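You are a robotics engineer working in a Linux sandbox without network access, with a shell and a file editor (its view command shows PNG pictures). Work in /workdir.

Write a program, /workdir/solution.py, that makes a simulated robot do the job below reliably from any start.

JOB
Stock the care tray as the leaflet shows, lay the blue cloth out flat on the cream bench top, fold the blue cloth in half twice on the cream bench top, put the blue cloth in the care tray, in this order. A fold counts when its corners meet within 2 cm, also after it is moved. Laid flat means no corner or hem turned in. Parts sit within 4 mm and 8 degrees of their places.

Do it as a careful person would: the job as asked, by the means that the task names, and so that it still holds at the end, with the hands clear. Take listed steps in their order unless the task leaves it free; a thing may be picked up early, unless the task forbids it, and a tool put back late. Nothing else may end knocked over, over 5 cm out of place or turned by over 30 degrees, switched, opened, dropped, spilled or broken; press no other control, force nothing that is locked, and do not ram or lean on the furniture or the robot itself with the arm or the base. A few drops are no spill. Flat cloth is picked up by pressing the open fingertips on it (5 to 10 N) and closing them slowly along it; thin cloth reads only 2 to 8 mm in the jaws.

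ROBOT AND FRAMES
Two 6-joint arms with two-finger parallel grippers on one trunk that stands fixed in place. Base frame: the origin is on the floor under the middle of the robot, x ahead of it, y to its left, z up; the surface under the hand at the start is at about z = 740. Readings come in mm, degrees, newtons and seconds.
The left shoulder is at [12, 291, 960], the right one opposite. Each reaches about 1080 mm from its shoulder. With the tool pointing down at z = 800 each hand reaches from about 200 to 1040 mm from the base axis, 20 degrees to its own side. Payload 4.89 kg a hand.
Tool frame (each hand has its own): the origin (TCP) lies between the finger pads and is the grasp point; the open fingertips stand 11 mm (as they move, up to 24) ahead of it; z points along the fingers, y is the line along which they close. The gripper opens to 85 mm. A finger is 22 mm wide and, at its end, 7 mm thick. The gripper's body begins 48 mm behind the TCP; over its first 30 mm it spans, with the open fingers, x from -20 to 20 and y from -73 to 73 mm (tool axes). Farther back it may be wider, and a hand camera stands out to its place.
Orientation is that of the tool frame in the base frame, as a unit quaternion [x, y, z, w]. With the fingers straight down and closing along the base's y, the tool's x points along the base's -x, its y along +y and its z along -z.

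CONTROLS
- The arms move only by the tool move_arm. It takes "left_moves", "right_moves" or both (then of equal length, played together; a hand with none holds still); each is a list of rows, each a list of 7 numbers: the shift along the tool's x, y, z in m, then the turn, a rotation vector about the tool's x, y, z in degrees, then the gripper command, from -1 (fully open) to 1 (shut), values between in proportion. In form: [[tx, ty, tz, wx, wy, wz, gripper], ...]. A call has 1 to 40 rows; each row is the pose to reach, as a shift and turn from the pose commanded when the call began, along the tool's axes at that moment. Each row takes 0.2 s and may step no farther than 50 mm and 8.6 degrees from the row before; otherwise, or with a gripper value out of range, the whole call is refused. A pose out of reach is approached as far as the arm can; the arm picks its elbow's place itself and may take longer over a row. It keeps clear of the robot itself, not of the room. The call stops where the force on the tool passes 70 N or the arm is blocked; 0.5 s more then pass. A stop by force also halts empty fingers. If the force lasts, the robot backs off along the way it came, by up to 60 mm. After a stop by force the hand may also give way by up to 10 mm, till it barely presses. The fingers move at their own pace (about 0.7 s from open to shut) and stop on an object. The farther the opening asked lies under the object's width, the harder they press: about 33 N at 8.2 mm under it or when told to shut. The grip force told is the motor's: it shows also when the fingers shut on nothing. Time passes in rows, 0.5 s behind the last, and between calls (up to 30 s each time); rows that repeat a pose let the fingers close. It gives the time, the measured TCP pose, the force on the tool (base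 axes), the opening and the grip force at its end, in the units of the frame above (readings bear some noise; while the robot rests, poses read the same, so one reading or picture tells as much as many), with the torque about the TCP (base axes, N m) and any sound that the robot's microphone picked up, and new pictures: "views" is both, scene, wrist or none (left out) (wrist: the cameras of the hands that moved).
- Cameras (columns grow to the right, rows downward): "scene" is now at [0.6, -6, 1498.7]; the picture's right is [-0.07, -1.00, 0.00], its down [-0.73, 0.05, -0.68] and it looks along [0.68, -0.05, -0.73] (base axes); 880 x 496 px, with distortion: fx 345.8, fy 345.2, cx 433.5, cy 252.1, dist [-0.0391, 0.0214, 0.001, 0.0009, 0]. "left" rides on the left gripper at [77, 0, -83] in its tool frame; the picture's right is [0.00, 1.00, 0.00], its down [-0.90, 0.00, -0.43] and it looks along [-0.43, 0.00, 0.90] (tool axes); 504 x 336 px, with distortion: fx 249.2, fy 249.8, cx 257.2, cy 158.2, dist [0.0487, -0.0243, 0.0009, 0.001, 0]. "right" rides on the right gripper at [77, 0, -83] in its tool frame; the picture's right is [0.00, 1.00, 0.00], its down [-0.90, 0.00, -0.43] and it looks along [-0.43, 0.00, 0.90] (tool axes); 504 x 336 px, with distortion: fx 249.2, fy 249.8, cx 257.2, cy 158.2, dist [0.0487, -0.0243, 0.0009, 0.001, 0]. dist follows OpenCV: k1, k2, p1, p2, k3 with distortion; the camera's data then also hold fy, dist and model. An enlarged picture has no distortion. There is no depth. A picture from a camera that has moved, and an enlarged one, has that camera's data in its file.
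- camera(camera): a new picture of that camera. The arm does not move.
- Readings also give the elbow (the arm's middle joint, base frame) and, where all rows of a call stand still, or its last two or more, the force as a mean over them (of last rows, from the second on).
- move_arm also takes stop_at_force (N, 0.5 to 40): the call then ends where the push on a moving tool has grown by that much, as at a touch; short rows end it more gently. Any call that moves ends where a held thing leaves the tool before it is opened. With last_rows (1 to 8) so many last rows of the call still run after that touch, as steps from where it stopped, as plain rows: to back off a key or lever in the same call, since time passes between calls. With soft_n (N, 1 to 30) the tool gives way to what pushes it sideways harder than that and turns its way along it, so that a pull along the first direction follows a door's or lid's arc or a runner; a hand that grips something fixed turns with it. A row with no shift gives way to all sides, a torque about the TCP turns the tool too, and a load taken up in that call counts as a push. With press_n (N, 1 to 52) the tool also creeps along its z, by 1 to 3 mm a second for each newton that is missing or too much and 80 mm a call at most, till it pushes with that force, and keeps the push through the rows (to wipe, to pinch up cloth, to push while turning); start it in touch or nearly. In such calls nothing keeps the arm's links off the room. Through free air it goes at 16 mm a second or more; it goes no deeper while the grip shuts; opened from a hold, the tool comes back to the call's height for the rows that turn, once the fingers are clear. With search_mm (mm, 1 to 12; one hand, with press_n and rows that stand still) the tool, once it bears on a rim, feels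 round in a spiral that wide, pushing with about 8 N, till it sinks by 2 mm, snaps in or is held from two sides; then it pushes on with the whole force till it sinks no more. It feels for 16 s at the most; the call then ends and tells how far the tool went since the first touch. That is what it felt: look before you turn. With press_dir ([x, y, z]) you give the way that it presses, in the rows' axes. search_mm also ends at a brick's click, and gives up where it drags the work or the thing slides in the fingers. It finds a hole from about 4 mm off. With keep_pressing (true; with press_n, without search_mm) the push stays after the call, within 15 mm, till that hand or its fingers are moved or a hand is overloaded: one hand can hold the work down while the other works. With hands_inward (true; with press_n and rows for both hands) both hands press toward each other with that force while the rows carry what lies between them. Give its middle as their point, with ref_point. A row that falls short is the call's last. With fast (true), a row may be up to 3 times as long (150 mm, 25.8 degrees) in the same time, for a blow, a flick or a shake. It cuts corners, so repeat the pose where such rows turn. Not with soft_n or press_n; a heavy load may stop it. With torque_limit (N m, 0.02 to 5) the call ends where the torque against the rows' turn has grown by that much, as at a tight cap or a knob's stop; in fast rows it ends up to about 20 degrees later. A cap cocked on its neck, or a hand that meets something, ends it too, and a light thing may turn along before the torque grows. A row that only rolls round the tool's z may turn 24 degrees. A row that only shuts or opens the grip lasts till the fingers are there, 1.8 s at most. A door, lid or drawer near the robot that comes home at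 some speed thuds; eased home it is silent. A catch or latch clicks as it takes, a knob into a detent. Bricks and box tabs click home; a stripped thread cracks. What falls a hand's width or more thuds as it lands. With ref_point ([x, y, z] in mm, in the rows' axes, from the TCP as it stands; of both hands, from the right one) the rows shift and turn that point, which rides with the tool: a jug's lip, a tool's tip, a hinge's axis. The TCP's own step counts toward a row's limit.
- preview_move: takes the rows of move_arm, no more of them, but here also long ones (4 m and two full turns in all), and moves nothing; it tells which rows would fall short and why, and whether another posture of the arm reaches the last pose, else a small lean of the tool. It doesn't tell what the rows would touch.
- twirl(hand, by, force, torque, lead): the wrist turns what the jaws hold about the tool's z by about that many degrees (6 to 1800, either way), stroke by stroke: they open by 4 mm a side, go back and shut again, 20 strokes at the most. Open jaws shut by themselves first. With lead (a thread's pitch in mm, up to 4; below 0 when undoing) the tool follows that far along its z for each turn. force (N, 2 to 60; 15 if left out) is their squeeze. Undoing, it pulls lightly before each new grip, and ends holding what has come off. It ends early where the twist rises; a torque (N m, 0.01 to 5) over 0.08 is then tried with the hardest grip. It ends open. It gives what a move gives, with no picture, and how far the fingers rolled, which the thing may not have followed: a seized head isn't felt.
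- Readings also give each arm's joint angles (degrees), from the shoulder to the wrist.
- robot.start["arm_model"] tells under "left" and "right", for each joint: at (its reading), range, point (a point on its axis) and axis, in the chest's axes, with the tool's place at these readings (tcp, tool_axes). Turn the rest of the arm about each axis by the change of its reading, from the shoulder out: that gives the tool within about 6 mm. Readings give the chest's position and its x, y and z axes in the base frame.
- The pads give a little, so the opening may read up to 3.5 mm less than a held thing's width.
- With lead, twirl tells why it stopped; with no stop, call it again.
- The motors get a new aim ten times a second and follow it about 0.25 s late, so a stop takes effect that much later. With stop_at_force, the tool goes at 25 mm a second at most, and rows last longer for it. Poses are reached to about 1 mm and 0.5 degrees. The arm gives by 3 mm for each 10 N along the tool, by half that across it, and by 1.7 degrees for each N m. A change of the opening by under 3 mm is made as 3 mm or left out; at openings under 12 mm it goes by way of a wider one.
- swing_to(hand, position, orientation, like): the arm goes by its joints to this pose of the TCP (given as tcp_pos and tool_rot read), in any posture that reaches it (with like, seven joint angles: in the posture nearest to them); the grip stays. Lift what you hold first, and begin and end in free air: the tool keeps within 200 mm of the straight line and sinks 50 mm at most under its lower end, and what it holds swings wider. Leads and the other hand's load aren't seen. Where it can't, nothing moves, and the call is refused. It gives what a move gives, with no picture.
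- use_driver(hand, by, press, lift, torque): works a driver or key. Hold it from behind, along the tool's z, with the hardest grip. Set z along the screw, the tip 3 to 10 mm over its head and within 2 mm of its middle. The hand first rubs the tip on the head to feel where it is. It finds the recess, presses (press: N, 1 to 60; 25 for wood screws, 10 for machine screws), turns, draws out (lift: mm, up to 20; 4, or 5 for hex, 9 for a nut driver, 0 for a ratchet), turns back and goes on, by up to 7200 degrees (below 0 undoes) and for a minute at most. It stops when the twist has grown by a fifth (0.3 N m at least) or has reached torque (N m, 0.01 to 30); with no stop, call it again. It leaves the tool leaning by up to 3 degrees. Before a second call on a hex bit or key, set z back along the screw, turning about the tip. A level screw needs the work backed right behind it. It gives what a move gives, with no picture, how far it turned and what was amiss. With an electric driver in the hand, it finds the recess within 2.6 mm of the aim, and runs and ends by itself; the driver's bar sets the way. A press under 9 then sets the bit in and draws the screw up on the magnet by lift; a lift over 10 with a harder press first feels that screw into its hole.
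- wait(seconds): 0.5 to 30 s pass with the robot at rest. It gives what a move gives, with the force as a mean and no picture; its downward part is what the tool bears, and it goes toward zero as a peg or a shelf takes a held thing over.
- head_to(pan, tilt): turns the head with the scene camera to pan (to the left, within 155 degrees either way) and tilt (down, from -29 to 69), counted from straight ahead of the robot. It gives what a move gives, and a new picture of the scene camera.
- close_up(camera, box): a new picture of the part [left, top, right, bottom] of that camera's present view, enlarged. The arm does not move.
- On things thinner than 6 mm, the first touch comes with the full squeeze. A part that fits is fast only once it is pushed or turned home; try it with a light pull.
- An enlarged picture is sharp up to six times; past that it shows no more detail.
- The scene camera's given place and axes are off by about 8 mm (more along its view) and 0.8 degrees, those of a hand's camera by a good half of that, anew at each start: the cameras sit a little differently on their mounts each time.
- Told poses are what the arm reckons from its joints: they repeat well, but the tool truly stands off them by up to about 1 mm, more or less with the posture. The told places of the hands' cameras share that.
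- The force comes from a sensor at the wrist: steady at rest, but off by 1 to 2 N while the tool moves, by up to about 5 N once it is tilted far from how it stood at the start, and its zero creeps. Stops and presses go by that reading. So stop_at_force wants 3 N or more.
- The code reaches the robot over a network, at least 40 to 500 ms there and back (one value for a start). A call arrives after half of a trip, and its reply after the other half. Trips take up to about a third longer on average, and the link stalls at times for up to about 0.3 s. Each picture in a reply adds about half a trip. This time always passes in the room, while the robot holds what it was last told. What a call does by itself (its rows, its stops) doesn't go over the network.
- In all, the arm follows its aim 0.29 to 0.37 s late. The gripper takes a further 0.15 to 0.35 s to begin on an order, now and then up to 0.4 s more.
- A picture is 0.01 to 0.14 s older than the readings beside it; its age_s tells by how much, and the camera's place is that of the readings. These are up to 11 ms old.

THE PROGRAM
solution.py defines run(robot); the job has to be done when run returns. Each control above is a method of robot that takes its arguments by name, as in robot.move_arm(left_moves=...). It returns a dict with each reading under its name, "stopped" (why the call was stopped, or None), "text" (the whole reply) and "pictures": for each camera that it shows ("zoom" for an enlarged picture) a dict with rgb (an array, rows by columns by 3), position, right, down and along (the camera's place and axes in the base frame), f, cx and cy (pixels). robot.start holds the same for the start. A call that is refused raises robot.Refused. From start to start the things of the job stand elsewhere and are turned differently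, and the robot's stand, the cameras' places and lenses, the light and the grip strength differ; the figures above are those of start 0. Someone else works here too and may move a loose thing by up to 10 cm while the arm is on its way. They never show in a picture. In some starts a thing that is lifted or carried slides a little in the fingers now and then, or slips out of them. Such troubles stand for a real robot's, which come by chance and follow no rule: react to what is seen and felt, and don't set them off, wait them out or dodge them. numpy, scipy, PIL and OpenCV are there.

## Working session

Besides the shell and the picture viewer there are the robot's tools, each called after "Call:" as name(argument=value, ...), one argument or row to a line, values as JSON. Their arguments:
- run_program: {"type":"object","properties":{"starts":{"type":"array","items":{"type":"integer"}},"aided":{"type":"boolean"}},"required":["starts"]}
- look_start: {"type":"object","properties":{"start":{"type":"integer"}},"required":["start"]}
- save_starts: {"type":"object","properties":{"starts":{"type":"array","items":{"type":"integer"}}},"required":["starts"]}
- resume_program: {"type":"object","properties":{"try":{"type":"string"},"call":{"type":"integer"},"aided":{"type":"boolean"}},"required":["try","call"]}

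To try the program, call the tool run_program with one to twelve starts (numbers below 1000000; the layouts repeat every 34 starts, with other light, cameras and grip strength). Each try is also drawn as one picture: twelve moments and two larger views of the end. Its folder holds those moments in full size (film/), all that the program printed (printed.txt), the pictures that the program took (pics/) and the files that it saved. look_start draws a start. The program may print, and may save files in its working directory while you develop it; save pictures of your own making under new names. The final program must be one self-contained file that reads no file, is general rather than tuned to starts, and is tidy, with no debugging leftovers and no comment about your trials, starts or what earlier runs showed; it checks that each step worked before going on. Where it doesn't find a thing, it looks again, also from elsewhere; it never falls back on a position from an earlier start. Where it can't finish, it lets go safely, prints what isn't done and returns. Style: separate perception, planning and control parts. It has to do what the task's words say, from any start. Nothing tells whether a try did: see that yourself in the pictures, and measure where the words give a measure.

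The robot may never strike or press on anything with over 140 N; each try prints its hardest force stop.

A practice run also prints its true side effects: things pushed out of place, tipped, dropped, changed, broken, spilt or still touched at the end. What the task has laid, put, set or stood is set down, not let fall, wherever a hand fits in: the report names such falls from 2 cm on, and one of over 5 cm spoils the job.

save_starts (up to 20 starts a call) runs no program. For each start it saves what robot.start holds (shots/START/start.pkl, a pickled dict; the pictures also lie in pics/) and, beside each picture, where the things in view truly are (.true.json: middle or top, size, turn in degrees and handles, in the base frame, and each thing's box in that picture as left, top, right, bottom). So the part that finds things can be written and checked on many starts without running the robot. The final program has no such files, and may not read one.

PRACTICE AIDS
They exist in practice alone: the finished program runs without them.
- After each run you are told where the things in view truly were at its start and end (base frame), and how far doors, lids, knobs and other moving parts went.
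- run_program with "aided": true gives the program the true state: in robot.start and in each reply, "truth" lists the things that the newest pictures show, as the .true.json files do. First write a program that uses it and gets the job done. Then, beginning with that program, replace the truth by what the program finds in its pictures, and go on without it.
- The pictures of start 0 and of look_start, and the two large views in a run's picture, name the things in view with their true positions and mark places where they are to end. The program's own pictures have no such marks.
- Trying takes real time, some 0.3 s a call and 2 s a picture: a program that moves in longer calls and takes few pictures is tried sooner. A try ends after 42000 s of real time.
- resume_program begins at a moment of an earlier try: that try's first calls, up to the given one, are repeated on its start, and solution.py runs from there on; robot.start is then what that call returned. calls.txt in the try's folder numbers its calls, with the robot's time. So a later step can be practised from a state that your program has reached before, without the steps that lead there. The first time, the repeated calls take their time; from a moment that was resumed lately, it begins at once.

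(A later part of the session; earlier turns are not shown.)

Call:
run_program(
  starts=[145,146,147,148,149,150,151,152,153,154,155,156],
)

```text
start 145: the program ran to its end; ended at 894 s after 512 calls; force stops 0; side effects: none; picture: runs/102_start145/film.png
truly, at the start (base frame, mm): care tray middle [716.0, -127.0, 760.0], turned -86.0 degrees; worktop oil bottle middle [756.0, -406.0, 793.0], turned 25.0 degrees; wood soap bottle middle [544.0, -280.0, 789.0], turned -43.0 degrees; beeswax jar middle [634.0, -346.0, 766.0], turned -157.0 degrees; touch-up stick middle [893.0, -286.0, 775.0], turned -159.0 degrees; touch-up pen middle [864.0, -70.0, 776.0], turned -113.0 degrees; blue cloth middle [673.0, 205.0, 757.0], its own corners [[634.0, 320.0, 744.0], [645.0, 221.0, 742.0], [777.0, 131.0, 741.0], [610.0, 175.0, 741.0]], 23% lying open; cream bench top top [930.0, 50.0, 740.0], turned -90.0 degrees; care tray top [713.0, -81.0, 746.0], turned -86.0 degrees
truly, at the end (base frame, mm): care tray middle [716.0, -127.0, 760.0], turned -86.0 degrees; worktop oil bottle middle [802.0, -226.0, 799.0], turned -84.0 degrees; wood soap bottle middle [749.0, -230.0, 795.0], turned -87.0 degrees; beeswax jar middle [692.0, -234.0, 772.0], turned -86.0 degrees; touch-up stick middle [635.0, -211.0, 781.0], turned 171.0 degrees; touch-up pen middle [638.0, -263.0, 782.0], turned -82.0 degrees; blue cloth middle [712.0, -83.0, 749.0], its own corners [[651.0, -157.0, 751.0], [657.0, -160.0, 751.0], [645.0, -160.0, 748.0], [645.0, -160.0, 747.0]], 26% lying open; cream bench top top [930.0, 50.0, 740.0], turned -90.0 degrees; care tray top [713.0, -81.0, 746.0], turned -86.0 degrees
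Done: the tray is stocked, and the cloth lies folded in it.

start 146: the program ran to its end; ended at 962 s after 603 calls; force stops 0; side effects: none; picture: runs/102_start146/film.png
truly, at the start (base frame, mm): care tray middle [647.0, -115.0, 760.0], turned -86.0 degrees; worktop oil bottle middle [798.0, -370.0, 793.0], turned -179.0 degrees; wood soap bottle middle [849.0, -128.0, 789.0], turned 134.0 degrees; beeswax jar middle [635.0, -391.0, 766.0], turned -161.0 degrees; touch-up stick middle [869.0, -188.0, 775.0], turned -147.0 degrees; touch-up pen middle [809.0, -35.0, 776.0], turned -96.0 degrees; blue cloth middle [681.0, 215.0, 757.0], its own corners [[636.0, 325.0, 741.0], [649.0, 232.0, 746.0], [786.0, 138.0, 741.0], [610.0, 160.0, 741.0]], 25% lying open; cream bench top top [880.0, 50.0, 740.0], turned -90.0 degrees; care tray top [644.0, -70.0, 746.0], turned -86.0 degrees
truly, at the end (base frame, mm): care tray middle [647.0, -115.0, 760.0], turned -86.0 degrees; worktop oil bottle middle [732.0, -215.0, 799.0], turned -86.0 degrees; wood soap bottle middle [679.0, -218.0, 795.0], turned -82.0 degrees; beeswax jar middle [623.0, -222.0, 772.0], turned -86.0 degrees; touch-up stick middle [566.0, -200.0, 781.0], turned -177.0 degrees; touch-up pen middle [570.0, -251.0, 782.0], turned -77.0 degrees; blue cloth middle [639.0, -70.0, 749.0], its own corners [[574.0, -146.0, 748.0], [575.0, -142.0, 747.0], [583.0, -150.0, 748.0], [586.0, -152.0, 748.0]], 27% lying open; cream bench top top [880.0, 50.0, 740.0], turned -90.0 degrees; care tray top [644.0, -69.0, 746.0], turned -86.0 degrees
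Done: the tray is stocked, and the cloth lies folded in it.

start 147: the program ran to its end; ended at 828 s after 471 calls; force stops 0; side effects: none; picture: runs/102_start147/film.png
truly, at the start (base frame, mm): care tray middle [659.0, -94.0, 760.0], turned -96.0 degrees; worktop oil bottle middle [834.0, -221.0, 793.0], turned -55.0 degrees; wood soap bottle middle [807.0, -334.0, 789.0], turned -137.0 degrees; beeswax jar middle [538.0, -399.0, 766.0], turned 176.0 degrees; touch-up stick middle [729.0, -362.0, 775.0], turned -84.0 degrees; touch-up pen middle [827.0, -47.0, 776.0], turned -66.0 degrees; blue cloth middle [629.0, 257.0, 757.0], its own corners [[615.0, 381.0, 741.0], [617.0, 282.0, 741.0], [711.0, 143.0, 741.0], [670.0, 287.0, 743.0]], 24% lying open; cream bench top top [880.0, 100.0, 740.0], turned -90.0 degrees; care tray top [663.0, -48.0, 746.0], turned -96.0 degrees; care kit leaflet middle [1006.0, -108.0, 873.0], turned -88.0 degrees
truly, at the end (base frame, mm): care tray middle [659.0, -94.0, 760.0], turned -96.0 degrees; worktop oil bottle middle [726.0, -206.0, 799.0], turned -97.0 degrees; wood soap bottle middle [674.0, -200.0, 795.0], turned -96.0 degrees; beeswax jar middle [617.0, -195.0, 772.0], turned -95.0 degrees; touch-up stick middle [564.0, -164.0, 781.0], turned -104.0 degrees; touch-up pen middle [559.0, -216.0, 782.0], turned -56.0 degrees; blue cloth middle [655.0, -47.0, 749.0], its own corners [[582.0, -118.0, 751.0], [583.0, -105.0, 758.0], [579.0, -114.0, 751.0], [585.0, -109.0, 750.0]], 26% lying open; cream bench top top [880.0, 100.0, 740.0], turned -90.0 degrees; care tray top [663.0, -48.0, 746.0], turned -96.0 degrees
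Done: the tray is stocked, and the cloth lies folded in it.

start 148: the program ran to its end; ended at 839 s after 543 calls; force stops 0; side effects: none; picture: runs/102_start148/film.png
truly, at the start (base frame, mm): care tray middle [716.0, -210.0, 760.0], turned -100.0 degrees; worktop oil bottle middle [566.0, -492.0, 793.0], turned 49.0 degrees; wood soap bottle middle [714.0, -458.0, 789.0], turned -42.0 degrees; beeswax jar middle [818.0, -490.0, 766.0], turned 66.0 degrees; touch-up stick middle [884.0, -255.0, 775.0], turned 49.0 degrees; touch-up pen middle [889.0, -192.0, 776.0], turned -90.0 degrees; blue cloth middle [691.0, 133.0, 760.0], its own corners [[640.0, 230.0, 745.0], [685.0, 139.0, 741.0], [811.0, 82.0, 741.0], [640.0, 160.0, 781.0]], 19% lying open; cream bench top top [930.0, -50.0, 740.0], turned -90.0 degrees; care tray top [724.0, -165.0, 746.0], turned -100.0 degrees
truly, at the end (base frame, mm): care tray middle [716.0, -210.0, 760.0], turned -100.0 degrees; worktop oil bottle middle [774.0, -327.0, 799.0], turned -100.0 degrees; wood soap bottle middle [723.0, -319.0, 795.0], turned -100.0 degrees; beeswax jar middle [667.0, -308.0, 772.0], turned -103.0 degrees; touch-up stick middle [616.0, -273.0, 781.0], turned -11.0 degrees; touch-up pen middle [607.0, -324.0, 782.0], turned -70.0 degrees; blue cloth middle [720.0, -165.0, 749.0], its own corners [[641.0, -223.0, 752.0], [638.0, -221.0, 748.0], [639.0, -220.0, 750.0], [640.0, -225.0, 750.0]], 26% lying open; cream bench top top [930.0, -50.0, 740.0], turned -90.0 degrees; care tray top [724.0, -165.0, 746.0], turned -100.0 degrees
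Done: the tray is stocked, and the cloth lies folded in it.

start 149: the program ran to its end; ended at 868 s after 527 calls; force stops 0; side effects: none; picture: runs/102_start149/film.png
truly, at the start (base frame, mm): care tray middle [709.0, -177.0, 760.0], turned -90.0 degrees; worktop oil bottle middle [971.0, -208.0, 793.0], turned -32.0 degrees; wood soap bottle middle [912.0, -357.0, 789.0], turned 169.0 degrees; beeswax jar middle [665.0, -489.0, 766.0], turned -114.0 degrees; touch-up stick middle [894.0, -155.0, 775.0], turned 111.0 degrees; touch-up pen middle [868.0, -27.0, 776.0], turned -86.0 degrees; blue cloth middle [813.0, 200.0, 758.0], its own corners [[817.0, 321.0, 741.0], [808.0, 217.0, 741.0], [904.0, 99.0, 749.0], [750.0, 234.0, 741.0]], 26% lying open; cream bench top top [980.0, 0.0, 740.0], turned -90.0 degrees; care tray top [709.0, -131.0, 746.0], turned -90.0 degrees
truly, at the end (base frame, mm): care tray middle [709.0, -177.0, 760.0], turned -90.0 degrees; worktop oil bottle middle [787.0, -281.0, 799.0], turned -87.0 degrees; wood soap bottle middle [737.0, -281.0, 795.0], turned -91.0 degrees; beeswax jar middle [678.0, -282.0, 772.0], turned -90.0 degrees; touch-up stick middle [622.0, -255.0, 781.0], turned 71.0 degrees; touch-up pen middle [623.0, -308.0, 782.0], turned -67.0 degrees; blue cloth middle [707.0, -130.0, 750.0], its own corners [[639.0, -202.0, 749.0], [638.0, -198.0, 748.0], [643.0, -199.0, 748.0], [638.0, -192.0, 759.0]], 27% lying open; cream bench top top [980.0, 0.0, 740.0], turned -90.0 degrees; care tray top [709.0, -131.0, 746.0], turned -90.0 degrees
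Done: the tray is stocked, and the cloth lies folded in it.

start 150: the program ran to its end; ended at 483 s after 337 calls; force stops 0; side effects: none; picture: runs/102_start150/film.png
truly, at the start (base frame, mm): care tray middle [663.0, -263.0, 760.0], turned -96.0 degrees; worktop oil bottle middle [872.0, -542.0, 793.0], turned 33.0 degrees; wood soap bottle middle [858.0, -295.0, 789.0], turned -65.0 degrees; beeswax jar middle [880.0, -377.0, 766.0], turned -159.0 degrees; touch-up stick middle [883.0, -167.0, 775.0], turned 80.0 degrees; touch-up pen middle [844.0, -133.0, 776.0], turned -64.0 degrees; blue cloth middle [760.0, 69.0, 760.0], its own corners [[729.0, 180.0, 741.0], [771.0, 81.0, 741.0], [855.0, -23.0, 741.0], [703.0, 84.0, 775.0]], 20% lying open; cream bench top top [880.0, -100.0, 740.0], turned -90.0 degrees; care tray top [668.0, -217.0, 746.0], turned -96.0 degrees
truly, at the end (base frame, mm): care tray middle [663.0, -263.0, 760.0], turned -96.0 degrees; worktop oil bottle middle [728.0, -376.0, 799.0], turned -96.0 degrees; wood soap bottle middle [678.0, -370.0, 795.0], turned -96.0 degrees; beeswax jar middle [621.0, -364.0, 772.0], turned -93.0 degrees; touch-up stick middle [568.0, -332.0, 781.0], turned 38.0 degrees; touch-up pen middle [562.0, -383.0, 782.0], turned -44.0 degrees; blue cloth middle [760.0, 68.0, 742.0], its own corners [[645.0, -105.0, 741.0], [594.0, 179.0, 741.0], [879.0, 241.0, 745.0], [875.0, -45.0, 741.0]], 93% lying open; cream bench top top [880.0, -100.0, 740.0], turned -90.0 degrees; care tray top [668.0, -217.0, 746.0], turned -96.0 degrees
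Stopped: row 5 steps farther than a row can; nothing moved. Not done: lay the cloth out flat; fold it in half; fold it in half again; put it in the tray.

start 151: the program ran to its end; ended at 695 s after 383 calls; force stops 0; side effects: none; picture: runs/102_start151/film.png
truly, at the start (base frame, mm): care tray middle [615.0, 207.0, 760.0], turned 81.0 degrees; worktop oil bottle middle [714.0, -143.0, 793.0], turned -107.0 degrees; wood soap bottle middle [710.0, -39.0, 789.0], turned 119.0 degrees; beeswax jar middle [527.0, -155.0, 766.0], turned -32.0 degrees; touch-up stick middle [818.0, 283.0, 775.0], turned -41.0 degrees; touch-up pen middle [823.0, 228.0, 776.0], turned -93.0 degrees; blue cloth middle [636.0, 548.0, 760.0], its own corners [[619.0, 661.0, 743.0], [633.0, 566.0, 741.0], [742.0, 456.0, 741.0], [592.0, 597.0, 776.0]], 19% lying open; cream bench top top [830.0, 350.0, 740.0], turned -90.0 degrees; care tray top [608.0, 161.0, 746.0], turned 81.0 degrees
truly, at the end (base frame, mm): care tray middle [615.0, 207.0, 760.0], turned 81.0 degrees; worktop oil bottle middle [554.0, 323.0, 799.0], turned 82.0 degrees; wood soap bottle middle [606.0, 315.0, 795.0], turned 86.0 degrees; beeswax jar middle [663.0, 306.0, 772.0], turned 80.0 degrees; touch-up stick middle [714.0, 271.0, 781.0], turned -32.0 degrees; touch-up pen middle [721.0, 322.0, 782.0], turned -42.0 degrees; blue cloth middle [645.0, -137.0, 741.0], its own corners [[779.0, -296.0, 741.0], [791.0, -5.0, 743.0], [513.0, 21.0, 749.0], [486.0, -268.0, 742.0]], 96% lying open; cream bench top top [830.0, 350.0, 740.0], turned -90.0 degrees; care tray top [608.0, 161.0, 746.0], turned 81.0 degrees
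Stopped: row 5 steps farther than a row can; nothing moved. Not done: lay the cloth out flat; fold it in half; fold it in half again; put it in the tray.

start 152: the program ran to its end; ended at 1048 s after 556 calls; force stops 0; side effects: none; picture: runs/102_start152/film.png
truly, at the start (base frame, mm): care tray middle [685.0, -122.0, 760.0], turned -93.0 degrees; worktop oil bottle middle [910.0, -194.0, 793.0], turned 123.0 degrees; wood soap bottle middle [608.0, -414.0, 789.0], turned -29.0 degrees; beeswax jar middle [851.0, -406.0, 766.0], turned 21.0 degrees; touch-up stick middle [952.0, -28.0, 775.0], turned -70.0 degrees; touch-up pen middle [884.0, -6.0, 776.0], turned -95.0 degrees; blue cloth middle [736.0, 265.0, 758.0], its own corners [[757.0, 384.0, 743.0], [738.0, 289.0, 741.0], [772.0, 124.0, 741.0], [650.0, 302.0, 741.0]], 29% lying open; cream bench top top [930.0, 50.0, 740.0], turned -90.0 degrees; care tray top [688.0, -76.0, 746.0], turned -93.0 degrees
truly, at the end (base frame, mm): care tray middle [685.0, -122.0, 760.0], turned -93.0 degrees; worktop oil bottle middle [758.0, -231.0, 799.0], turned -93.0 degrees; wood soap bottle middle [706.0, -228.0, 795.0], turned -93.0 degrees; beeswax jar middle [649.0, -225.0, 772.0], turned -93.0 degrees; touch-up stick middle [593.0, -197.0, 781.0], turned -106.0 degrees; touch-up pen middle [592.0, -248.0, 782.0], turned -175.0 degrees; blue cloth middle [682.0, -73.0, 749.0], its own corners [[612.0, -145.0, 749.0], [609.0, -138.0, 747.0], [618.0, -141.0, 761.0], [619.0, -147.0, 750.0]], 27% lying open; cream bench top top [930.0, 50.0, 740.0], turned -90.0 degrees; care tray top [688.0, -76.0, 746.0], turned -93.0 degrees
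Done: the tray is stocked, and the cloth lies folded in it.

start 153: the program ran to its end; ended at 386 s after 246 calls; force stops 0; side effects: care cloth on the floor; picture: runs/102_start153/film.png
truly, at the start (base frame, mm): care tray middle [711.0, -68.0, 760.0], turned -96.0 degrees; worktop oil bottle middle [886.0, -84.0, 793.0], turned 92.0 degrees; wood soap bottle middle [936.0, -363.0, 789.0], turned -163.0 degrees; beeswax jar middle [611.0, -400.0, 766.0], turned -79.0 degrees; touch-up stick middle [806.0, -286.0, 775.0], turned -104.0 degrees; touch-up pen middle [911.0, -40.0, 776.0], turned -90.0 degrees; blue cloth middle [773.0, 264.0, 757.0], its own corners [[754.0, 379.0, 741.0], [772.0, 283.0, 741.0], [868.0, 176.0, 741.0], [698.0, 277.0, 741.0]], 27% lying open; cream bench top top [930.0, 100.0, 740.0], turned -90.0 degrees; care tray top [715.0, -22.0, 746.0], turned -96.0 degrees
truly, at the end (base frame, mm): care tray middle [711.0, -68.0, 760.0], turned -96.0 degrees; worktop oil bottle middle [777.0, -180.0, 799.0], turned -94.0 degrees; wood soap bottle middle [726.0, -175.0, 795.0], turned -96.0 degrees; beeswax jar middle [668.0, -168.0, 772.0], turned -95.0 degrees; touch-up stick middle [615.0, -138.0, 781.0], turned -134.0 degrees; touch-up pen middle [610.0, -189.0, 782.0], turned -170.0 degrees; blue cloth middle [516.0, 319.0, 10.0], its own corners [[518.0, 363.0, 1.0], [415.0, 358.0, 1.0], [509.0, 477.0, 1.0], [502.0, 290.0, 2.0]], 30% lying open; cream bench top top [930.0, 100.0, 740.0], turned -90.0 degrees; care tray top [715.0, -22.0, 746.0], turned -96.0 degrees
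Stopped: the blue cloth was not found. Not done: lay the cloth out flat; fold it in half; fold it in half again; put it in the tray.

start 154: the program ran to its end; ended at 1217 s after 654 calls; force stops 0; side effects: none; picture: runs/102_start154/film.png
truly, at the start (base frame, mm): care tray middle [647.0, -68.0, 760.0], turned -85.0 degrees; worktop oil bottle middle [609.0, -445.0, 793.0], turned 5.0 degrees; wood soap bottle middle [810.0, -254.0, 789.0], turned 132.0 degrees; beeswax jar middle [861.0, -142.0, 766.0], turned -107.0 degrees; touch-up stick middle [934.0, 119.0, 775.0], turned 89.0 degrees; touch-up pen middle [806.0, 9.0, 776.0], turned -84.0 degrees; blue cloth middle [713.0, 307.0, 759.0], its own corners [[680.0, 427.0, 745.0], [694.0, 323.0, 741.0], [824.0, 249.0, 741.0], [650.0, 310.0, 770.0]], 20% lying open; cream bench top top [880.0, 100.0, 740.0], turned -90.0 degrees; care tray top [643.0, -23.0, 746.0], turned -85.0 degrees
truly, at the end (base frame, mm): care tray middle [647.0, -68.0, 760.0], turned -85.0 degrees; worktop oil bottle middle [733.0, -167.0, 799.0], turned -84.0 degrees; wood soap bottle middle [681.0, -171.0, 795.0], turned -84.0 degrees; beeswax jar middle [624.0, -176.0, 772.0], turned -85.0 degrees; touch-up stick middle [567.0, -155.0, 781.0], turned 59.0 degrees; touch-up pen middle [571.0, -206.0, 782.0], turned -64.0 degrees; blue cloth middle [639.0, -23.0, 749.0], its own corners [[578.0, -101.0, 754.0], [579.0, -99.0, 752.0], [574.0, -101.0, 749.0], [577.0, -92.0, 756.0]], 26% lying open; cream bench top top [880.0, 100.0, 740.0], turned -90.0 degrees; care tray top [643.0, -23.0, 746.0], turned -85.0 degrees
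Done: the tray is stocked, and the cloth lies folded in it.

start 155: the program ran to its end; ended at 1071 s after 583 calls; force stops 0; side effects: none; picture: runs/102_start155/film.png
truly, at the start (base frame, mm): care tray middle [635.0, -97.0, 760.0], turned -97.0 degrees; worktop oil bottle middle [857.0, -147.0, 793.0], turned -96.0 degrees; wood soap bottle middle [631.0, -427.0, 789.0], turned 51.0 degrees; beeswax jar middle [868.0, -320.0, 766.0], turned 155.0 degrees; touch-up stick middle [764.0, -294.0, 775.0], turned 87.0 degrees; touch-up pen middle [815.0, -71.0, 776.0], turned -60.0 degrees; blue cloth middle [754.0, 250.0, 758.0], its own corners [[743.0, 372.0, 741.0], [746.0, 266.0, 741.0], [828.0, 121.0, 741.0], [688.0, 266.0, 747.0]], 21% lying open; cream bench top top [880.0, 50.0, 740.0], turned -90.0 degrees; care tray top [641.0, -52.0, 746.0], turned -97.0 degrees
truly, at the end (base frame, mm): care tray middle [635.0, -97.0, 760.0], turned -97.0 degrees; worktop oil bottle middle [699.0, -212.0, 799.0], turned -98.0 degrees; wood soap bottle middle [648.0, -204.0, 795.0], turned -97.0 degrees; beeswax jar middle [591.0, -198.0, 772.0], turned -97.0 degrees; touch-up stick middle [539.0, -165.0, 781.0], turned 48.0 degrees; touch-up pen middle [532.0, -216.0, 782.0], turned -40.0 degrees; blue cloth middle [635.0, -52.0, 749.0], its own corners [[553.0, -106.0, 747.0], [557.0, -108.0, 747.0], [555.0, -114.0, 748.0], [557.0, -110.0, 757.0]], 26% lying open; cream bench top top [880.0, 50.0, 740.0], turned -90.0 degrees; care tray top [641.0, -52.0, 746.0], turned -97.0 degrees
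Done: the tray is stocked, and the cloth lies folded in it.

start 156: the program ran to its end; ended at 1184 s after 698 calls; force stops 0; side effects: none; picture: runs/102_start156/film.png
truly, at the start (base frame, mm): care tray middle [668.0, -93.0, 760.0], turned -86.0 degrees; worktop oil bottle middle [775.0, -347.0, 793.0], turned 77.0 degrees; wood soap bottle middle [661.0, -421.0, 789.0], turned -62.0 degrees; beeswax jar middle [866.0, -207.0, 766.0], turned -35.0 degrees; touch-up stick middle [926.0, -28.0, 775.0], turned 29.0 degrees; touch-up pen middle [842.0, -16.0, 776.0], turned -116.0 degrees; blue cloth middle [706.0, 282.0, 758.0], its own corners [[662.0, 395.0, 742.0], [666.0, 292.0, 741.0], [807.0, 206.0, 741.0], [695.0, 300.0, 788.0]], 20% lying open; cream bench top top [880.0, 100.0, 740.0], turned -90.0 degrees; care tray top [664.0, -47.0, 746.0], turned -86.0 degrees
truly, at the end (base frame, mm): care tray middle [668.0, -93.0, 760.0], turned -86.0 degrees; worktop oil bottle middle [754.0, -192.0, 799.0], turned -86.0 degrees; wood soap bottle middle [701.0, -195.0, 795.0], turned -87.0 degrees; beeswax jar middle [643.0, -199.0, 772.0], turned -86.0 degrees; touch-up stick middle [586.0, -178.0, 781.0], turned 19.0 degrees; touch-up pen middle [590.0, -229.0, 782.0], turned -96.0 degrees; blue cloth middle [660.0, -47.0, 749.0], its own corners [[596.0, -121.0, 748.0], [596.0, -125.0, 747.0], [594.0, -116.0, 751.0], [597.0, -125.0, 748.0]], 26% lying open; cream bench top top [880.0, 100.0, 740.0], turned -90.0 degrees; care tray top [664.0, -47.0, 746.0], turned -86.0 degrees
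Beginning again with the cloth: the corners of the second fold do not meet.
Done: the tray is stocked, and the cloth lies folded in it.
```

```bash
cd /workdir && for s in 150 151 153; do echo == $s; tail -n 22 runs/102_start$s/calls.txt | cut -c1-220; done; ls runs/102_start153/ runs/102_start153/pics | tail -40
```

```text
== 150
315 439.4 s camera
316 439.6 s close_up
317 442.7 s move_arm
318 446.7 s move_arm
319 446.8 s camera
320 447.0 s camera
321 449.2 s move_arm
322 452.5 s move_arm
323 454.1 s move_arm
324 455.4 s move_arm
325 456.5 s move_arm
326 460.6 s move_arm
327 463.4 s move_arm
328 463.5 s camera
329 463.7 s close_up
330 468.9 s move_arm
331 472.4 s move_arm
332 472.5 s camera
333 472.7 s camera
334 474.1 s move_arm
335 479.0 s move_arm
336 482.6 s move_arm
== 151
361 644.2 s close_up
362 648.1 s move_arm
363 648.5 s camera
364 649.0 s close_up
365 652.2 s move_arm
366 652.6 s camera
367 653.1 s close_up
368 657.8 s move_arm
369 662.3 s move_arm
370 662.6 s camera
371 663.1 s close_up
372 667.9 s move_arm
373 671.9 s move_arm
374 672.2 s camera
375 672.8 s close_up
376 677.7 s move_arm
377 682.3 s move_arm
378 682.6 s camera
379 683.2 s camera
380 685.7 s move_arm
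381 691.5 s move_arm
382 695.2 s move_arm
== 153
225 332.8 s move_arm
226 333.1 s camera
227 333.5 s close_up
228 335.1 s move_arm
229 335.3 s camera
230 335.7 s close_up
231 339.0 s move_arm
232 345.0 s move_arm
233 347.4 s move_arm
234 350.7 s move_arm
235 352.3 s move_arm
236 355.9 s move_arm
237 358.3 s move_arm
238 359.6 s move_arm
239 362.1 s move_arm
240 372.6 s move_arm
241 374.4 s move_arm
242 375.9 s move_arm
243 380.9 s move_arm
244 382.1 s head_to
245 383.8 s head_to
246 385.8 s head_to
206_left.json
206_left.png
207_zoom.json
207_zoom.png
209_left.json
209_left.png
210_zoom.json
210_zoom.png
211_left.json
211_left.png
212_zoom.json
212_zoom.png
219_left.json
219_left.png
220_zoom.json
220_zoom.png
222_scene.json
222_scene.png
224_left.json
224_left.png
225_zoom.json
225_zoom.png
237_left.json
237_left.png
238_zoom.json
238_zoom.png
259_left.json
259_left.png
260_zoom.json
260_zoom.png
263_left.json
263_left.png
264_zoom.json
264_zoom.png
280_scene.json
280_scene.png
281_scene.json
281_scene.png
282_scene.json
282_scene.png
```

```bash
cd /workdir && cat src/m_control.py
```

```text
# ======================================================================================
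# Control
# ======================================================================================

class Control:
    """The robot's arms, grippers and cameras."""

    def __init__(self, robot, world):
        self.robot, self.world, self.state = robot, world, dict(robot.start)
        self.arms = {hand: Arm(hand, robot.start) for hand in HANDS}
        self.asked = {hand: min(self.opening(hand), FULL_OPENING) for hand in HANDS}
        self.loads = dict.fromkeys(HANDS)
        self.mounts = {camera: np.zeros(6) for camera in ("scene", *HANDS)}

    def call(self, control, **arguments):
        reply = getattr(self.robot, control)(**arguments)
        self.state.update(reply)
        return reply

    def pose(self, hand):
        return Pose(np.array(self.state[hand + "_tcp_pos"], float),
                    Rotation.from_quat(self.state[hand + "_tool_rot"]).as_matrix())

    def opening(self, hand):
        return float(self.state[hand + "_opening"])

    def force(self, hand):
        return np.array(self.state[hand + "_ft_force"], float)

    def carried(self, hand):
        load, pose = self.loads[hand], self.pose(hand)
        return Item(load.kind, pose.p + pose.R @ load.foot, pose.R @ load.axis)

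    def spheres(self, hand):
        return self.arms[hand].spheres(self.pose(hand), self.opening(hand))

    def _rows(self, hand, poses, openings):
        """Rows count from the commanded pose, which lies off the measured one by what the arm gives."""
        now, force = self.pose(hand), self.force(hand)
        give = (now.R.T @ force) * (0.15, 0.15, 0.3) if norm(force) > 3 else np.zeros(3)
        return [[*((now.R.T @ (pose.p - now.p) + give) / 1000).tolist(), *rotation_vector(now.R.T @ pose.R).tolist(),
                 1 - 2 * min(max(float(opening), 0.0), FULL_OPENING) / FULL_OPENING]
                for pose, opening in zip(poses, openings)]

    def play(self, paths, openings=None, **options):
        """Plays equally long lists of poses, by hand. Returns why the move stopped early, or None."""
        count = len(next(iter(paths.values())))
        openings = {hand: np.broadcast_to((openings or self.asked).get(hand, self.asked[hand]), count)
                    for hand in paths}
        for first in range(0, count, 40):
            part = slice(first, first + 40)
            reply = self.call("move_arm", **options, **{hand + "_moves": self._rows(hand, path[part], openings[hand][part])
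                                                        for hand, path in paths.items()})
            self.asked.update({hand: float(openings[hand][part][-1]) for hand in paths})
            if reply["stopped"]:
                return reply["stopped"]
            if not options and any(norm(self.pose(hand).p - path[part][-1].p) > 12 for hand, path in paths.items()):
                return "fell short"
        return None

    def move(self, stations, pace=45.0, openings=None, **options):
        """Moves the hands in step along straight lines through their stations."""
        paths = {hand: [self.pose(hand)] for hand in stations}
        for goals in zip(*stations.values()):
            count = max(self.arms[hand].steps_between(paths[hand][-1], goal, pace) for hand, goal in zip(stations, goals))
            for hand, goal in zip(stations, goals):
                paths[hand] += self.arms[hand].between(paths[hand][-1], goal, count)
        return self.play({hand: path[1:] for hand, path in paths.items()}, openings, **options)

    def lift(self, hands, height, pace=30.0):
        """Straight up, or as far as the arms reach."""
        goals = {}
        for hand in hands:
            now = self.pose(hand)
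            poses = [Pose(now.p + UP * height * share, now.R) for share in (1.0, 0.75, 0.5, 0.25)]
            goals[hand] = [next((pose for pose in poses if self.arms[hand].slack(pose) > 2), now)]
        return self.move(goals, pace)

    def grip(self, hands, opening, **options):
        return self.play({hand: [self.pose(hand)] for hand in hands}, dict.fromkeys(hands, opening), **options)

    def route(self, hand, goal, opening=None, pace=45.0):
        width = max(self.opening(hand), opening or 0.0)
        return plan_route(self.arms[hand], self.world, self.pose(hand), goal, width, self.spheres(OTHER[hand]),
                          self.loads[hand], pace)

    def travel(self, hand, goal, opening=None, pace=45.0):
        """Takes a hand to a pose in free air by a clear way. Returns why it did not get there, or None."""
        poses = self.route(hand, goal, opening, pace)
        if poses is None:
            return "no clear way"
        return self.play({hand: poses}, None if opening is None else {hand: opening})

    def rest(self, hands=HANDS):
        for hand in sorted(hands, key=lambda hand: -self.pose(hand).p[2]):
            goal, now = self.arms[hand].rest(), self.pose(hand)
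            if norm(now.p - goal.p) > 10:
                self.travel(hand, goal)

    def _view(self, picture, camera):
        return View(picture, camera, self.mounts[camera]).hide(np.vstack([self.spheres(hand) for hand in HANDS]))

    def turn_head(self, target):
        sight = np.asarray(target, float) - self.robot.start["pictures"]["scene"]["position"]
        reply = self.call("head_to", pan=bearing(sight), tilt=math.degrees(math.atan2(-sight[2], apart(sight, (0, 0)))))
        return self._view(reply["pictures"]["scene"], "scene")

    def look(self, camera):
        return self._view(self.call("camera", camera=camera)["pictures"][camera], camera)

    def enlarge(self, view, points, margin=0.0):
        """An enlarged picture of the part of the camera's present view that holds the points."""
        points = np.atleast_2d(points)
        pixels = view.project(points)
        pad = margin * view.focal[0] / max(((points - view.eye) @ view.axes[:, 2]).min(), 30.0)
        low = np.clip(pixels.min(0) - pad, 0, view.size - 24)
        high = np.clip(pixels.max(0) + pad, low + 24, view.size)
        reply = self.call("close_up", camera=view.camera, box=[int(value) for value in (*low, *high)])
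        return self._view(reply["pictures"]["zoom"], view.camera)

    def look_closely(self, camera, points, margin):
        return self.enlarge(self.look(camera), points, margin)
```

View /workdir/runs/102_start153/film.png

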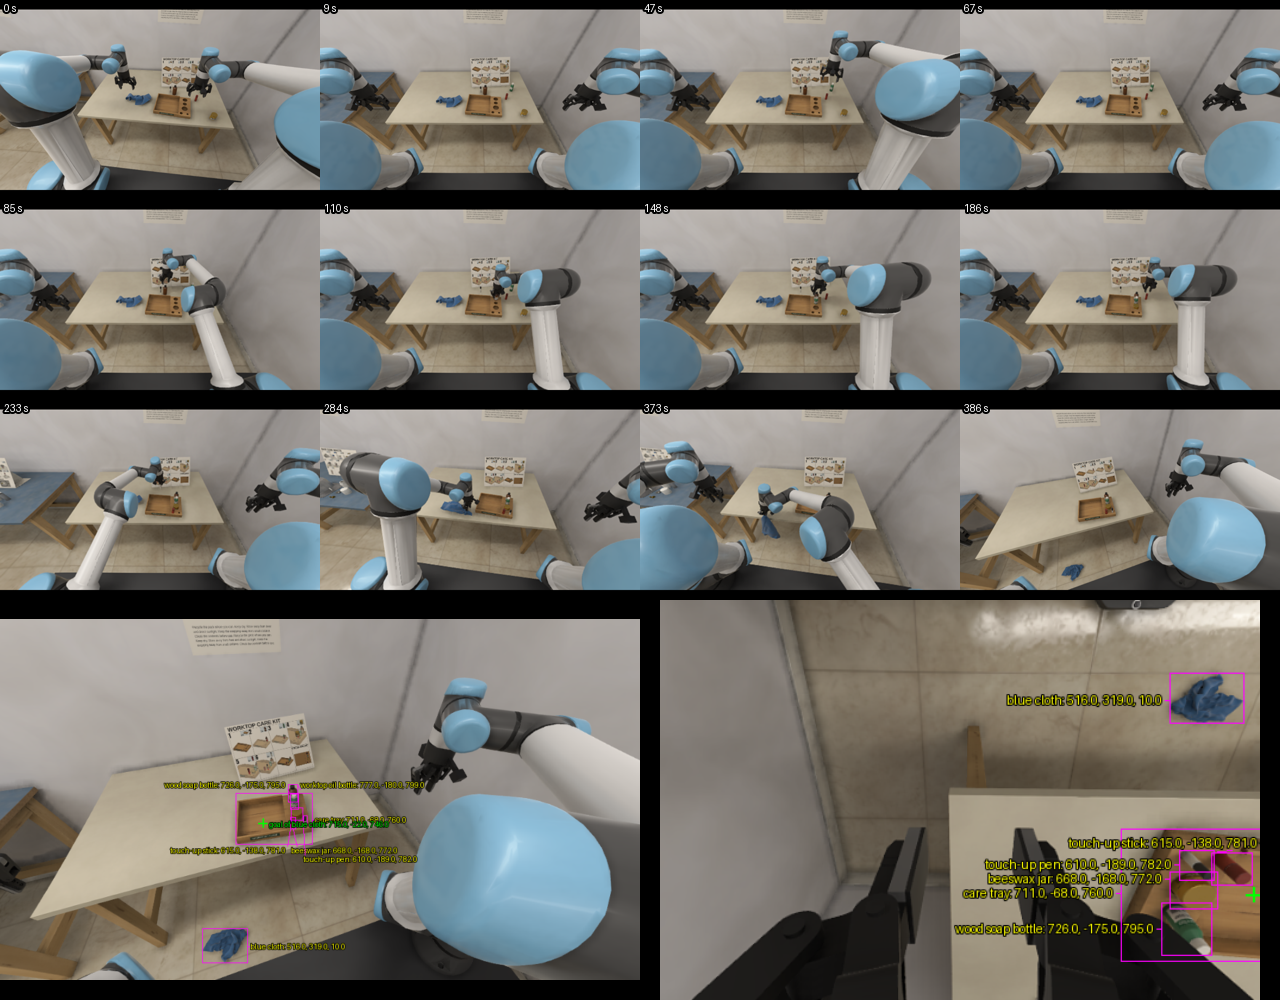

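```bash
cd /workdir && ls runs/102_start153/ runs/102_start153/film; cat src/i_cloth_plans.py
```

```text
runs/102_start153/:
calls.txt
film
film.png
pics
printed.txt
solution.py

runs/102_start153/film:
00_0s.png
01_9s.png
02_47s.png
03_67s.png
04_85s.png
05_110s.png
06_148s.png
07_186s.png
08_233s.png
09_284s.png
10_373s.png
11_386s.png


PINCH_OPENING, HOVER = 44.0, 50.0
# The openings between which the fingertips bend a curled corner back.
UNCURLING = (34.0, 16.0)
HALF = CLOTH_SIDE / 2
UPRIGHT = (0, 8, -8, 16, -16, 24, -24, 32, -32)

# How cloth is moved. profile: its way down, as how far before the end and how high the fingertips are;
# twists: by how much a hand's yaw may differ from the best one; pitches: those that a hand may take.
Style = namedtuple("Style", "profile opening twists pitches")
TRAIL = Style(((440, 395), (390, 350), (35, 22)), 48.0, (0, 30, -30, 60, -60, 90), UPRIGHT)
SPREAD = Style(((345, 275), (275, 215), (30, 21)), PINCH_OPENING, (0, 20, -20, 45, -45, 70, -70), UPRIGHT)


def fingertips_at(point, axes, opening=0.0):
    """The pose whose fingertips are over the point, with their lowest edge at its height."""
    lead, lean = fingertip_lead(opening), axes[2, 0]
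    middle = (lead - 4) * axes[:, 2] - 4 * np.clip(lean * 10, -1, 1) * axes[:, 0]
    lowest = 11 * abs(lean) + (opening / 2 + 7) * abs(axes[2, 1]) - lead * axes[2, 2]
    return Pose(at(point - middle, point[2] + lowest), axes)


def pinch_pose(arm, world, point, yaw, opening=PINCH_OPENING, pitches=UPRIGHT):
    """Both fingertips level at the point, with the first of the pitches that the arm allows. None if none does."""
    for pitch in pitches:
        pose = fingertips_at(point, tool_axes(yaw, pitch), opening)
        if (min(arm.slack(pose), arm.slack(Pose(pose.p + UP * HOVER, pose.R))) > 8
                and world.clearance(arm.spheres(pose, opening)) > 4):
            return pose
    return None


def air_pose(arm, point, axes, most=44):
    """The fingertips at the point, with these axes or leaning farther outward."""
    for lean in range(0, most + 1, 4):
        pose = fingertips_at(point, leaned(axes, bearing(point - arm.base), lean) if lean else axes)
        if arm.slack(pose) > 8:
            return pose
    return None


def lean_of(pose):
    return math.degrees(math.acos(min(1.0, -pose.R[2, 2])))


def things_margin(world, points):
    return np.minimum(world.tray.footprint_distance(points), world.distance(points + UP * 15))


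def clear_way(arms, world, stations):
    """Whether the hands can go through their stations in step."""
    def clear(poses):
        spheres = [arms[hand].spheres(pose, 20.0) for hand, pose in zip(stations, poses)]
        return ((len(spheres) == 1 or gap_between(*spheres) > 8) and min(map(world.clearance, spheres)) > 3
                and min(arms[hand].slack(pose) for hand, pose in zip(stations, poses)) > 1)

    def between(hand):
        return (pose for leg in zip(stations[hand], stations[hand][1:]) for pose in arms[hand].between(*leg, 5)[:-1])

    return (all(map(all, stations.values())) and all(map(clear, zip(*stations.values())))
            and all(map(clear, zip(*map(between, stations)))))


def clear_start(arms, world, stations):
    """Whether the hands can hover over their first stations, and have not failed there before."""
    over = {hand: [Pose(poses[0].p + UP * HOVER, poses[0].R)] for hand, poses in stations.items()}
    return not any(world.shuns(poses[0]) for poses in stations.values()) and clear_way(arms, world, over)


def cheapest(arms, world, options):
    """Of the options, each a cost and stations, the best one that the hands can begin and go through. Or None."""
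    return next((option for option in sorted(options, key=lambda option: option[0])
                 if clear_start(arms, world, option[1]) and clear_way(arms, world, option[1])), None)


def laying(arms, world, holds, ends, toward, profile):
    """Stations that lift held cloth and lay it down, moving toward a bearing. None if there is no way.

    holds: the hands' present poses; ends: the last places of their fingertips, with their axes there."""
    stations, back, top = {}, heading(toward + 180), profile[0][1]
    starts = {hand: at(end.p + back * profile[0][0], BENCH_Z + top) for hand, end in ends.items()}
    route = np.mean([np.linspace(holds[hand].p, starts[hand], 5) for hand in ends], 0)
    crossing = world.tray.footprint_distance(route).min() < 10
    for hand, end in ends.items():
        arm, now = arms[hand], holds[hand]
        if crossing:
            rise = [air_pose(arm, at(now.p, BENCH_Z + top + 110), now.R),
                    air_pose(arm, at(now.p + 2 * starts[hand], 3 * (BENCH_Z + top + 110)) / 3, end.R)]
        else:
            rise = [air_pose(arm, at((2 * now.p + starts[hand]) / 3, max(now.p[2], BENCH_Z + 0.75 * top)), now.R)]
        down = [air_pose(arm, end.p + back * before + UP * height, end.R) for before, height in profile]
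        stations[hand] = [now] + rise + down + [fingertips_at(end.p + UP * 2, end.R)]
    return stations if clear_way(arms, world, stations) else None


def strain(arm, pose):
    return lean_of(pose) + 0.03 * abs(wrap(yaw_of(pose.R) - arm.facing(pose)))


def hand_ways(arm, world, pinch, end, style):
    """Costs, pinching poses and ends for one hand, the best first; it may face into the cloth or away from it."""
    ways = []
    for twist, turn in itertools.product(style.twists, (0, 180)) if world.bench.inset(pinch.point) > 10 else ():
        hold = pinch_pose(arm, world, pinch.point, pinch.inward + twist + turn, style.opening, style.pitches)
        for slip in style.twists if hold else ():
            last = pinch_pose(arm, world, end.point, end.inward + twist + turn + slip, style.opening, style.pitches)
            if last:
                cost = strain(arm, hold) + strain(arm, last) + 0.6 * (abs(twist) + abs(slip)) + 0.02 * turn
                ways.append((cost, hold, Pose(end.point, last.R)))
                break
    return sorted(ways, key=lambda way: way[0])[:4]


def plan_lay(arms, world, pinches, ends, toward, style):
    """The best way to pinch the cloth and lay it down: its cost and the hands' stations, or None."""
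    ways = itertools.product(*(hand_ways(arms[hand], world, pinches[hand], ends[hand], style) for hand in pinches))
    for chosen in sorted(ways, key=lambda chosen: sum(way[0] for way in chosen)):
        costs, holds, lasts = (dict(zip(pinches, each)) for each in zip(*chosen))
        stations = laying(arms, world, holds, lasts, toward, style.profile)
        if stations and clear_start(arms, world, stations):
            return sum(costs.values()), stations
    return None


def free_margin(world, points):
    """How far the points are from the bench's edges and from all things on it."""
    return np.minimum(world.bench.inset(points), things_margin(world, points))


def stretch_for(arm, points, yaw):
    """A cost that grows where the arm has to lean to pinch at the points with this yaw."""
    reach = (points - arm.base) * (1, 1, 0)
    distance = np.linalg.norm(reach, axis=-1)
    return 0.02 * distance + 0.3 * np.maximum(distance - 870, 0) / np.maximum(abs(reach @ heading(yaw)) / distance, 0.2)


def hem_ends(site, way, span=CLOTH_SIDE - 24):
    """Where the hands end when they lay the cloth on the site moving along its u (way 1) or against it (-1)."""
    return {hand: Pinch(site.point(way * (HALF - 12), side * span / 2), site.yaw + bearing((-way, -side)))
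            for hand, side in (("left", 1), ("right", -1))}


def plan_site(arms, world):
    """Where to spread the cloth: a square whose left side the left hand reaches, and its right side the right one."""
    centres = Plan.around(world.tray.centre, 560, BENCH_Z, 12.0).points.reshape(-1, 3)
    centres = centres[free_margin(world, centres) > HALF]
    border = np.array([(u, v, 0) for u in (-1, -0.5, 0, 0.5, 1) for v in (-1, -0.5, 0, 0.5, 1) if max(abs(u), abs(v)) == 1])
    run_up = np.array([(u, v, 0) for u in (-1.3, 1.3) for v in (-1, 0, 1)])
    options = []
    for yaw in world.bench.yaw + np.arange(-60, 61, 7.5):
        axes = Placed((0, 0, 0), yaw).axes * HALF
        margin = np.minimum(free_margin(world, centres[:, None] + border @ axes).min(1),
                            things_margin(world, centres[:, None] + run_up @ axes).min(1) + 15)
        cost = 1.2 * np.maximum(55 - margin, 0) + 0.05 * abs(yaw) + sum(
            stretch_for(arms[hand], centres + np.array([way, side, 0]) @ axes, yaw + bearing((way, side)))
            for hand, side in (("left", 1), ("right", -1)) for way in (1, -1))
        options += [(cost[i], Placed(centres[i], yaw)) for i in np.flatnonzero(margin > 12)]
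    for _, site in sorted(options, key=lambda option: option[0])[:120]:
        if all(plan_lay(arms, world, hem_ends(site, way), hem_ends(site, way), site.yaw + 90 - 90 * way,
                        SPREAD._replace(twists=(0,))) for way in (1, -1)):
            return site
    return None


def trail_lines(arms, world, site):
    """Ends and bearings for trailing the cloth so that one hand gets at its tip and the other at its sides."""
    ends = Plan.around(site.centre, 300, BENCH_Z, 20.0).points.reshape(-1, 3)
    shape = np.array([(0, 0, 0), (-270, -90, 0), (-270, 90, 0), (-400, 0, 0), (-140, -50, 0), (-140, 50, 0)])
    options = []
    for toward in site.yaw + np.r_[-150:-29:15, 30:151:15]:
        points = ends[:, None] + shape @ Placed((0, 0, 0), toward).axes
        margin = free_margin(world, points).min(1)
        hand = "right" if wrap(toward - site.yaw) < 0 else "left"
        cost = (1.2 * np.maximum(55 - margin, 0) + stretch_for(arms[hand], ends, toward)
                + stretch_for(arms[OTHER[hand]], points[:, 1], toward + 70)
                + stretch_for(arms[OTHER[hand]], points[:, 2], toward - 70) + 0.1 * abs(abs(wrap(toward - site.yaw)) - 90)
                + 0.03 * np.linalg.norm(points[:, 4:].mean(1) - site.centre, axis=1))
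        best = np.argmin(np.where(margin > 10, cost, 1e6))
        if margin[best] > 10:
            options.append((cost[best], ends[best], toward))
    return [option[1:] for option in sorted(options, key=lambda option: option[0])]


def bite(world, tip, depth=17.0):
    point = at(tip.point, BENCH_Z) + heading(tip.inward) * depth
    return Pinch(point + UP * world.tray.support(point), tip.inward)


def plan_trail(arms, world, lines, pinch):
    """Stations for one hand that pinches the cloth and trails it out, or None."""
    for end, toward in lines[:6]:
        plans = [plan_lay(arms, world, {hand: pinch}, {hand: Pinch(end, toward + 180)}, toward, TRAIL) for hand in HANDS]
        if any(plans):
            return min(filter(None, plans), key=lambda plan: plan[0])[1]
    return None


def plan_trail_on(arms, world, lines, hand, now):
    """Stations for a hand that holds the cloth already, or None."""
    for (end, toward), twist in itertools.product(lines, (0, 45, -45, 90, -90, 180)):
        last = pinch_pose(arms[hand], world, end, yaw_of(now.R) + twist)
        stations = last and laying(arms, world, {hand: now}, {hand: Pose(end, last.R)}, toward, TRAIL.profile)
        if stations:
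            return stations
    return None


def plan_spread(arms, world, site, outline, tips):
    """Stations for both hands that take the cloth by two tips and lay it on the site, or None."""
    plans = []
    for left, right in (tips, tips[::-1]):
        across = left.point - right.point
        way = 1 if cross(across, outline.centre - right.point)[2] > 0 else -1
        pinches = {"left": bite(world, left), "right": bite(world, right)}
        ends = hem_ends(site, way, min(apart(pinches["left"].point, pinches["right"].point) - 6, CLOTH_SIDE))
        turn = abs(wrap(bearing(across) - site.yaw - 90))
        plan = turn < 125 and plan_lay(arms, world, pinches, ends, site.yaw + 90 - 90 * way, SPREAD)
        if plan:
            plans.append((plan[0] + 0.1 * turn, plan[1]))
    return min(plans, key=lambda plan: plan[0])[1] if plans else None


# A place where the cloth was let go, and the belief that it is a corner.
Mark = namedtuple("Mark", "point belief")


def corner_beliefs(outline, marks):
    """For each tip, how likely it is a corner of the cloth, and whether the cloth was last held there."""
    beliefs = [max(np.interp(tip.angle, (70, 100, 112, 125, 148), (0.85, 0.7, 0.4, 0.15, 0.03)), tip.squareness)
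               for tip in outline.tips]
    stale = [False] * len(beliefs)
    for mark in marks:
        distances = [apart(tip.point, mark.point) for tip in outline.tips]
        held, farthest = np.argmin(distances), np.argmax(distances)
        if distances[held] < 50:
            beliefs[held], stale[held] = max(mark.belief, outline.tips[held].squareness), True
        if len(marks) == 1:
            beliefs[farthest] = max(beliefs[farthest], 0.9)
            beliefs[held] = 0.95 if distances[farthest] > 340 else min(beliefs[held], 0.3)
    return beliefs, stale


def choose_tips(outline, marks, missed, restart, rng):
    """What to take the cloth by next, the best first: two tips or one, each with the belief that it is a corner.

    missed: places where a pinch got nothing; restart: whether to let it hang from one tip in any case."""
    tips, (beliefs, stale) = list(outline.tips), corner_beliefs(outline, marks)
    heaped = outline.area < 0.3 * CLOTH_SIDE ** 2
    choices = [(0.1 * belief + 0.0002 * apart(tip.point, outline.centre) - 0.05 * stale[i], (i,))
               for i, (tip, belief) in enumerate(zip(tips, beliefs))]
    for i, j in () if heaped or restart else itertools.combinations(range(len(tips)), 2):
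        span = apart(tips[i].point, tips[j].point)
        bulge = min(outline.bulge(tips[i], tips[j]), outline.bulge(tips[j], tips[i]))
        low, high = sorted((beliefs[i], beliefs[j]))
        hem = np.interp(span, (200, 270, 300, 320), (0.3, 1, 1, 0)) * np.interp(bulge, (12, 40), (1, 0.5))
        hem *= 0.7 + 0.3 * min(tips[i].squareness, tips[j].squareness)
        rough = np.interp(span, (170, 250, 340, 370), (0, 1, 1, 0)) * np.interp(bulge, (15, 60), (1, 0.8))
        choices.append((high * (low * hem + 0.25 * (1 - low) * rough) * (0.3 if stale[i] and stale[j] else 1), (i, j)))
    if len(marks) == 1 and any(stale):
        head = stale.index(True)
        tail = max(tips, key=lambda tip: apart(tip.point, tips[head].point))
        # Hems near the tail of a trailed cloth lie beyond its side corners, which a pinch would crease.
        for tip in (outline.edge(tail.index + way * 80) for way in (1, -1)) if beliefs[head] > 0.9 else ():
            choices.append((np.interp(apart(tip.point, tips[head].point), (280, 330), (0.26, 0.36)), (head, len(tips))))
            tips, beliefs = tips + [tip], beliefs + [0.02]
    ranked = sorted(choices, key=lambda choice: -choice[0] * rng.uniform(0.93, 1.07) * 0.3 ** sum(
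        apart(tips[i].point, place) < 30 for i in choice[1] for place in missed))
    others = [outline.edge(index) for index in rng.permutation(len(outline.points))[:12]]
    others += [others[0]._replace(point=outline.centre)]
    return [[(tips[i], beliefs[i]) for i in chosen] for merit, chosen in ranked if merit > 0] + [[(tip, 0.02)] for tip in others]


def square_on(first, last):
    """The two other corners of the flat cloth that lies to the left of the hem from first to last."""
    hem = Placed((first + last) / 2, bearing(last - first))
    return hem.point(HALF, CLOTH_SIDE), hem.point(-HALF, CLOTH_SIDE)


def sliding_ways(arm, world, points):
    """Costs and poses for shut fingertips that slide through the points."""
    ways, far = [], max(points, key=lambda point: apart(point, arm.base))
    for turn in (0, 30, -30, 60, -60):
        pose = pinch_pose(arm, world, far, bearing(far - arm.base) + turn, 0.0)
        if pose:
            ways.append((strain(arm, pose) + 0.05 * apart(far, arm.base), [fingertips_at(point, pose.R) for point in points]))
    return sorted(ways, key=lambda way: way[0])[:2]


def plan_smoothing(arms, world, outline, side, pull):
    """Stations for two fingertips that draw the corners of one side out to a square and on by pull,
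    and then skim out to their tips. Or None."""
    ears = [max(outline.bluntness(corner) - 2, 0) for corner in outline.corners()]
    corners = [corner + ear * unit(outline.whole_corner(corner) - corner) for corner, ear in zip(outline.corners(), ears)]
    goals = square_on(corners[(side + 2) % 4], corners[(side + 3) % 4])
    outward = bearing(goals[1] - goals[0]) - 90
    lines = []
    for i, goal, way in zip((side, (side + 1) % 4), goals, (-1, 1)):
        tip = goal + heading(outward) * pull + heading(outward + 90 * way)
        if free_margin(world, tip) < 6:
            return None
        inward, depth = -heading(outward + 45 * way), max(25, 2 * ears[i] + 22)
        lines.append((corners[i] + inward * depth, tip + inward * depth, tip + inward * 6))
    options = []
    for order in (lines, lines[::-1]):
        for left, right in itertools.product(*(sliding_ways(arms[hand], world, line) for hand, line in zip(HANDS, order))):
            options.append((left[0] + right[0], {"left": left[1], "right": right[1]}))
    best = cheapest(arms, world, options)


def plan_uncurling(arms, world, outline, corner):
    """Stations for one hand's parted fingertips that skim out to a corner, one behind the other, and come down. Or None."""
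    tip, options = outline.whole_corner(corner), []
    outward, run = bearing(tip - outline.centre), max(30, 2 * outline.bluntness(corner) + 12)
    for hand, turn in itertools.product(HANDS, (90, -90)):
        pose = pinch_pose(arms[hand], world, tip - heading(outward) * 25, outward + turn, UNCURLING[0])
        if pose and free_margin(world, tip) > 0:
            poses = [Pose(pose.p - heading(outward) * back + UP * height, pose.R) for back, height in ((run, 6), (0, 6), (0, 2))]
            options.append((strain(arms[hand], pose), {hand: poses}))
    best = cheapest(arms, world, options)


def plan_peering(arms, world, tip, outward):
    """Hands and poses for a close look at a corner from a little beyond it, where the layers' edges show. The best first."""
    options, wanted = [], unit(UP + 0.33 * heading(outward))
    for hand, turn, *sight in itertools.product(HANDS, range(-120, 121, 30), (-24, -8), (-18, 0, 18)):
        arm = arms[hand]
        pose = arm.viewpoint(tip, 250, bearing(tip - arm.base) + turn, sight)
        if pose and world.clearance(arm.spheres(pose, FULL_OPENING)) > 20 and arm.own_gap(pose) > 10:
            ray = unit(pose.p + pose.R @ CAMERA_ON_TOOL - tip)
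            options.append((norm(ray - wanted) + abs(turn) / 900 + apart(tip, arm.base) / 1500, hand, pose))
    return [option[1:] for option in sorted(options, key=lambda option: option[0])]


def unsmoothed(corners, done):
    """For each corner, whether it belongs to none of the sides that face the bearings done."""
    return [all(abs(wrap(bearing(corner - corners.mean(0)) - each)) > 90 for each in done) for corner in corners]


def smoothing_order(corners, first, done):
    """The sides in the order in which to draw them. first: a place near the best one; done: bearings drawn so far."""
    def cost(side):
        a, b, c, d = rolled = np.roll(corners, -side, 0)
        slack = CLOTH_SIDE - min(apart(a, d), apart(b, c), 2 * apart(a, b) - CLOTH_SIDE)
        repeats = sum(abs(wrap(bearing(b - a) - 90 - each)) < 40 for each in done)
        return (25 * repeats - slack - 8 * sum(unsmoothed(rolled, done)[:2])
                - 25 * (first is not None and apart((a + b) / 2, first) < 80))

    return sorted(range(4), key=cost)
```

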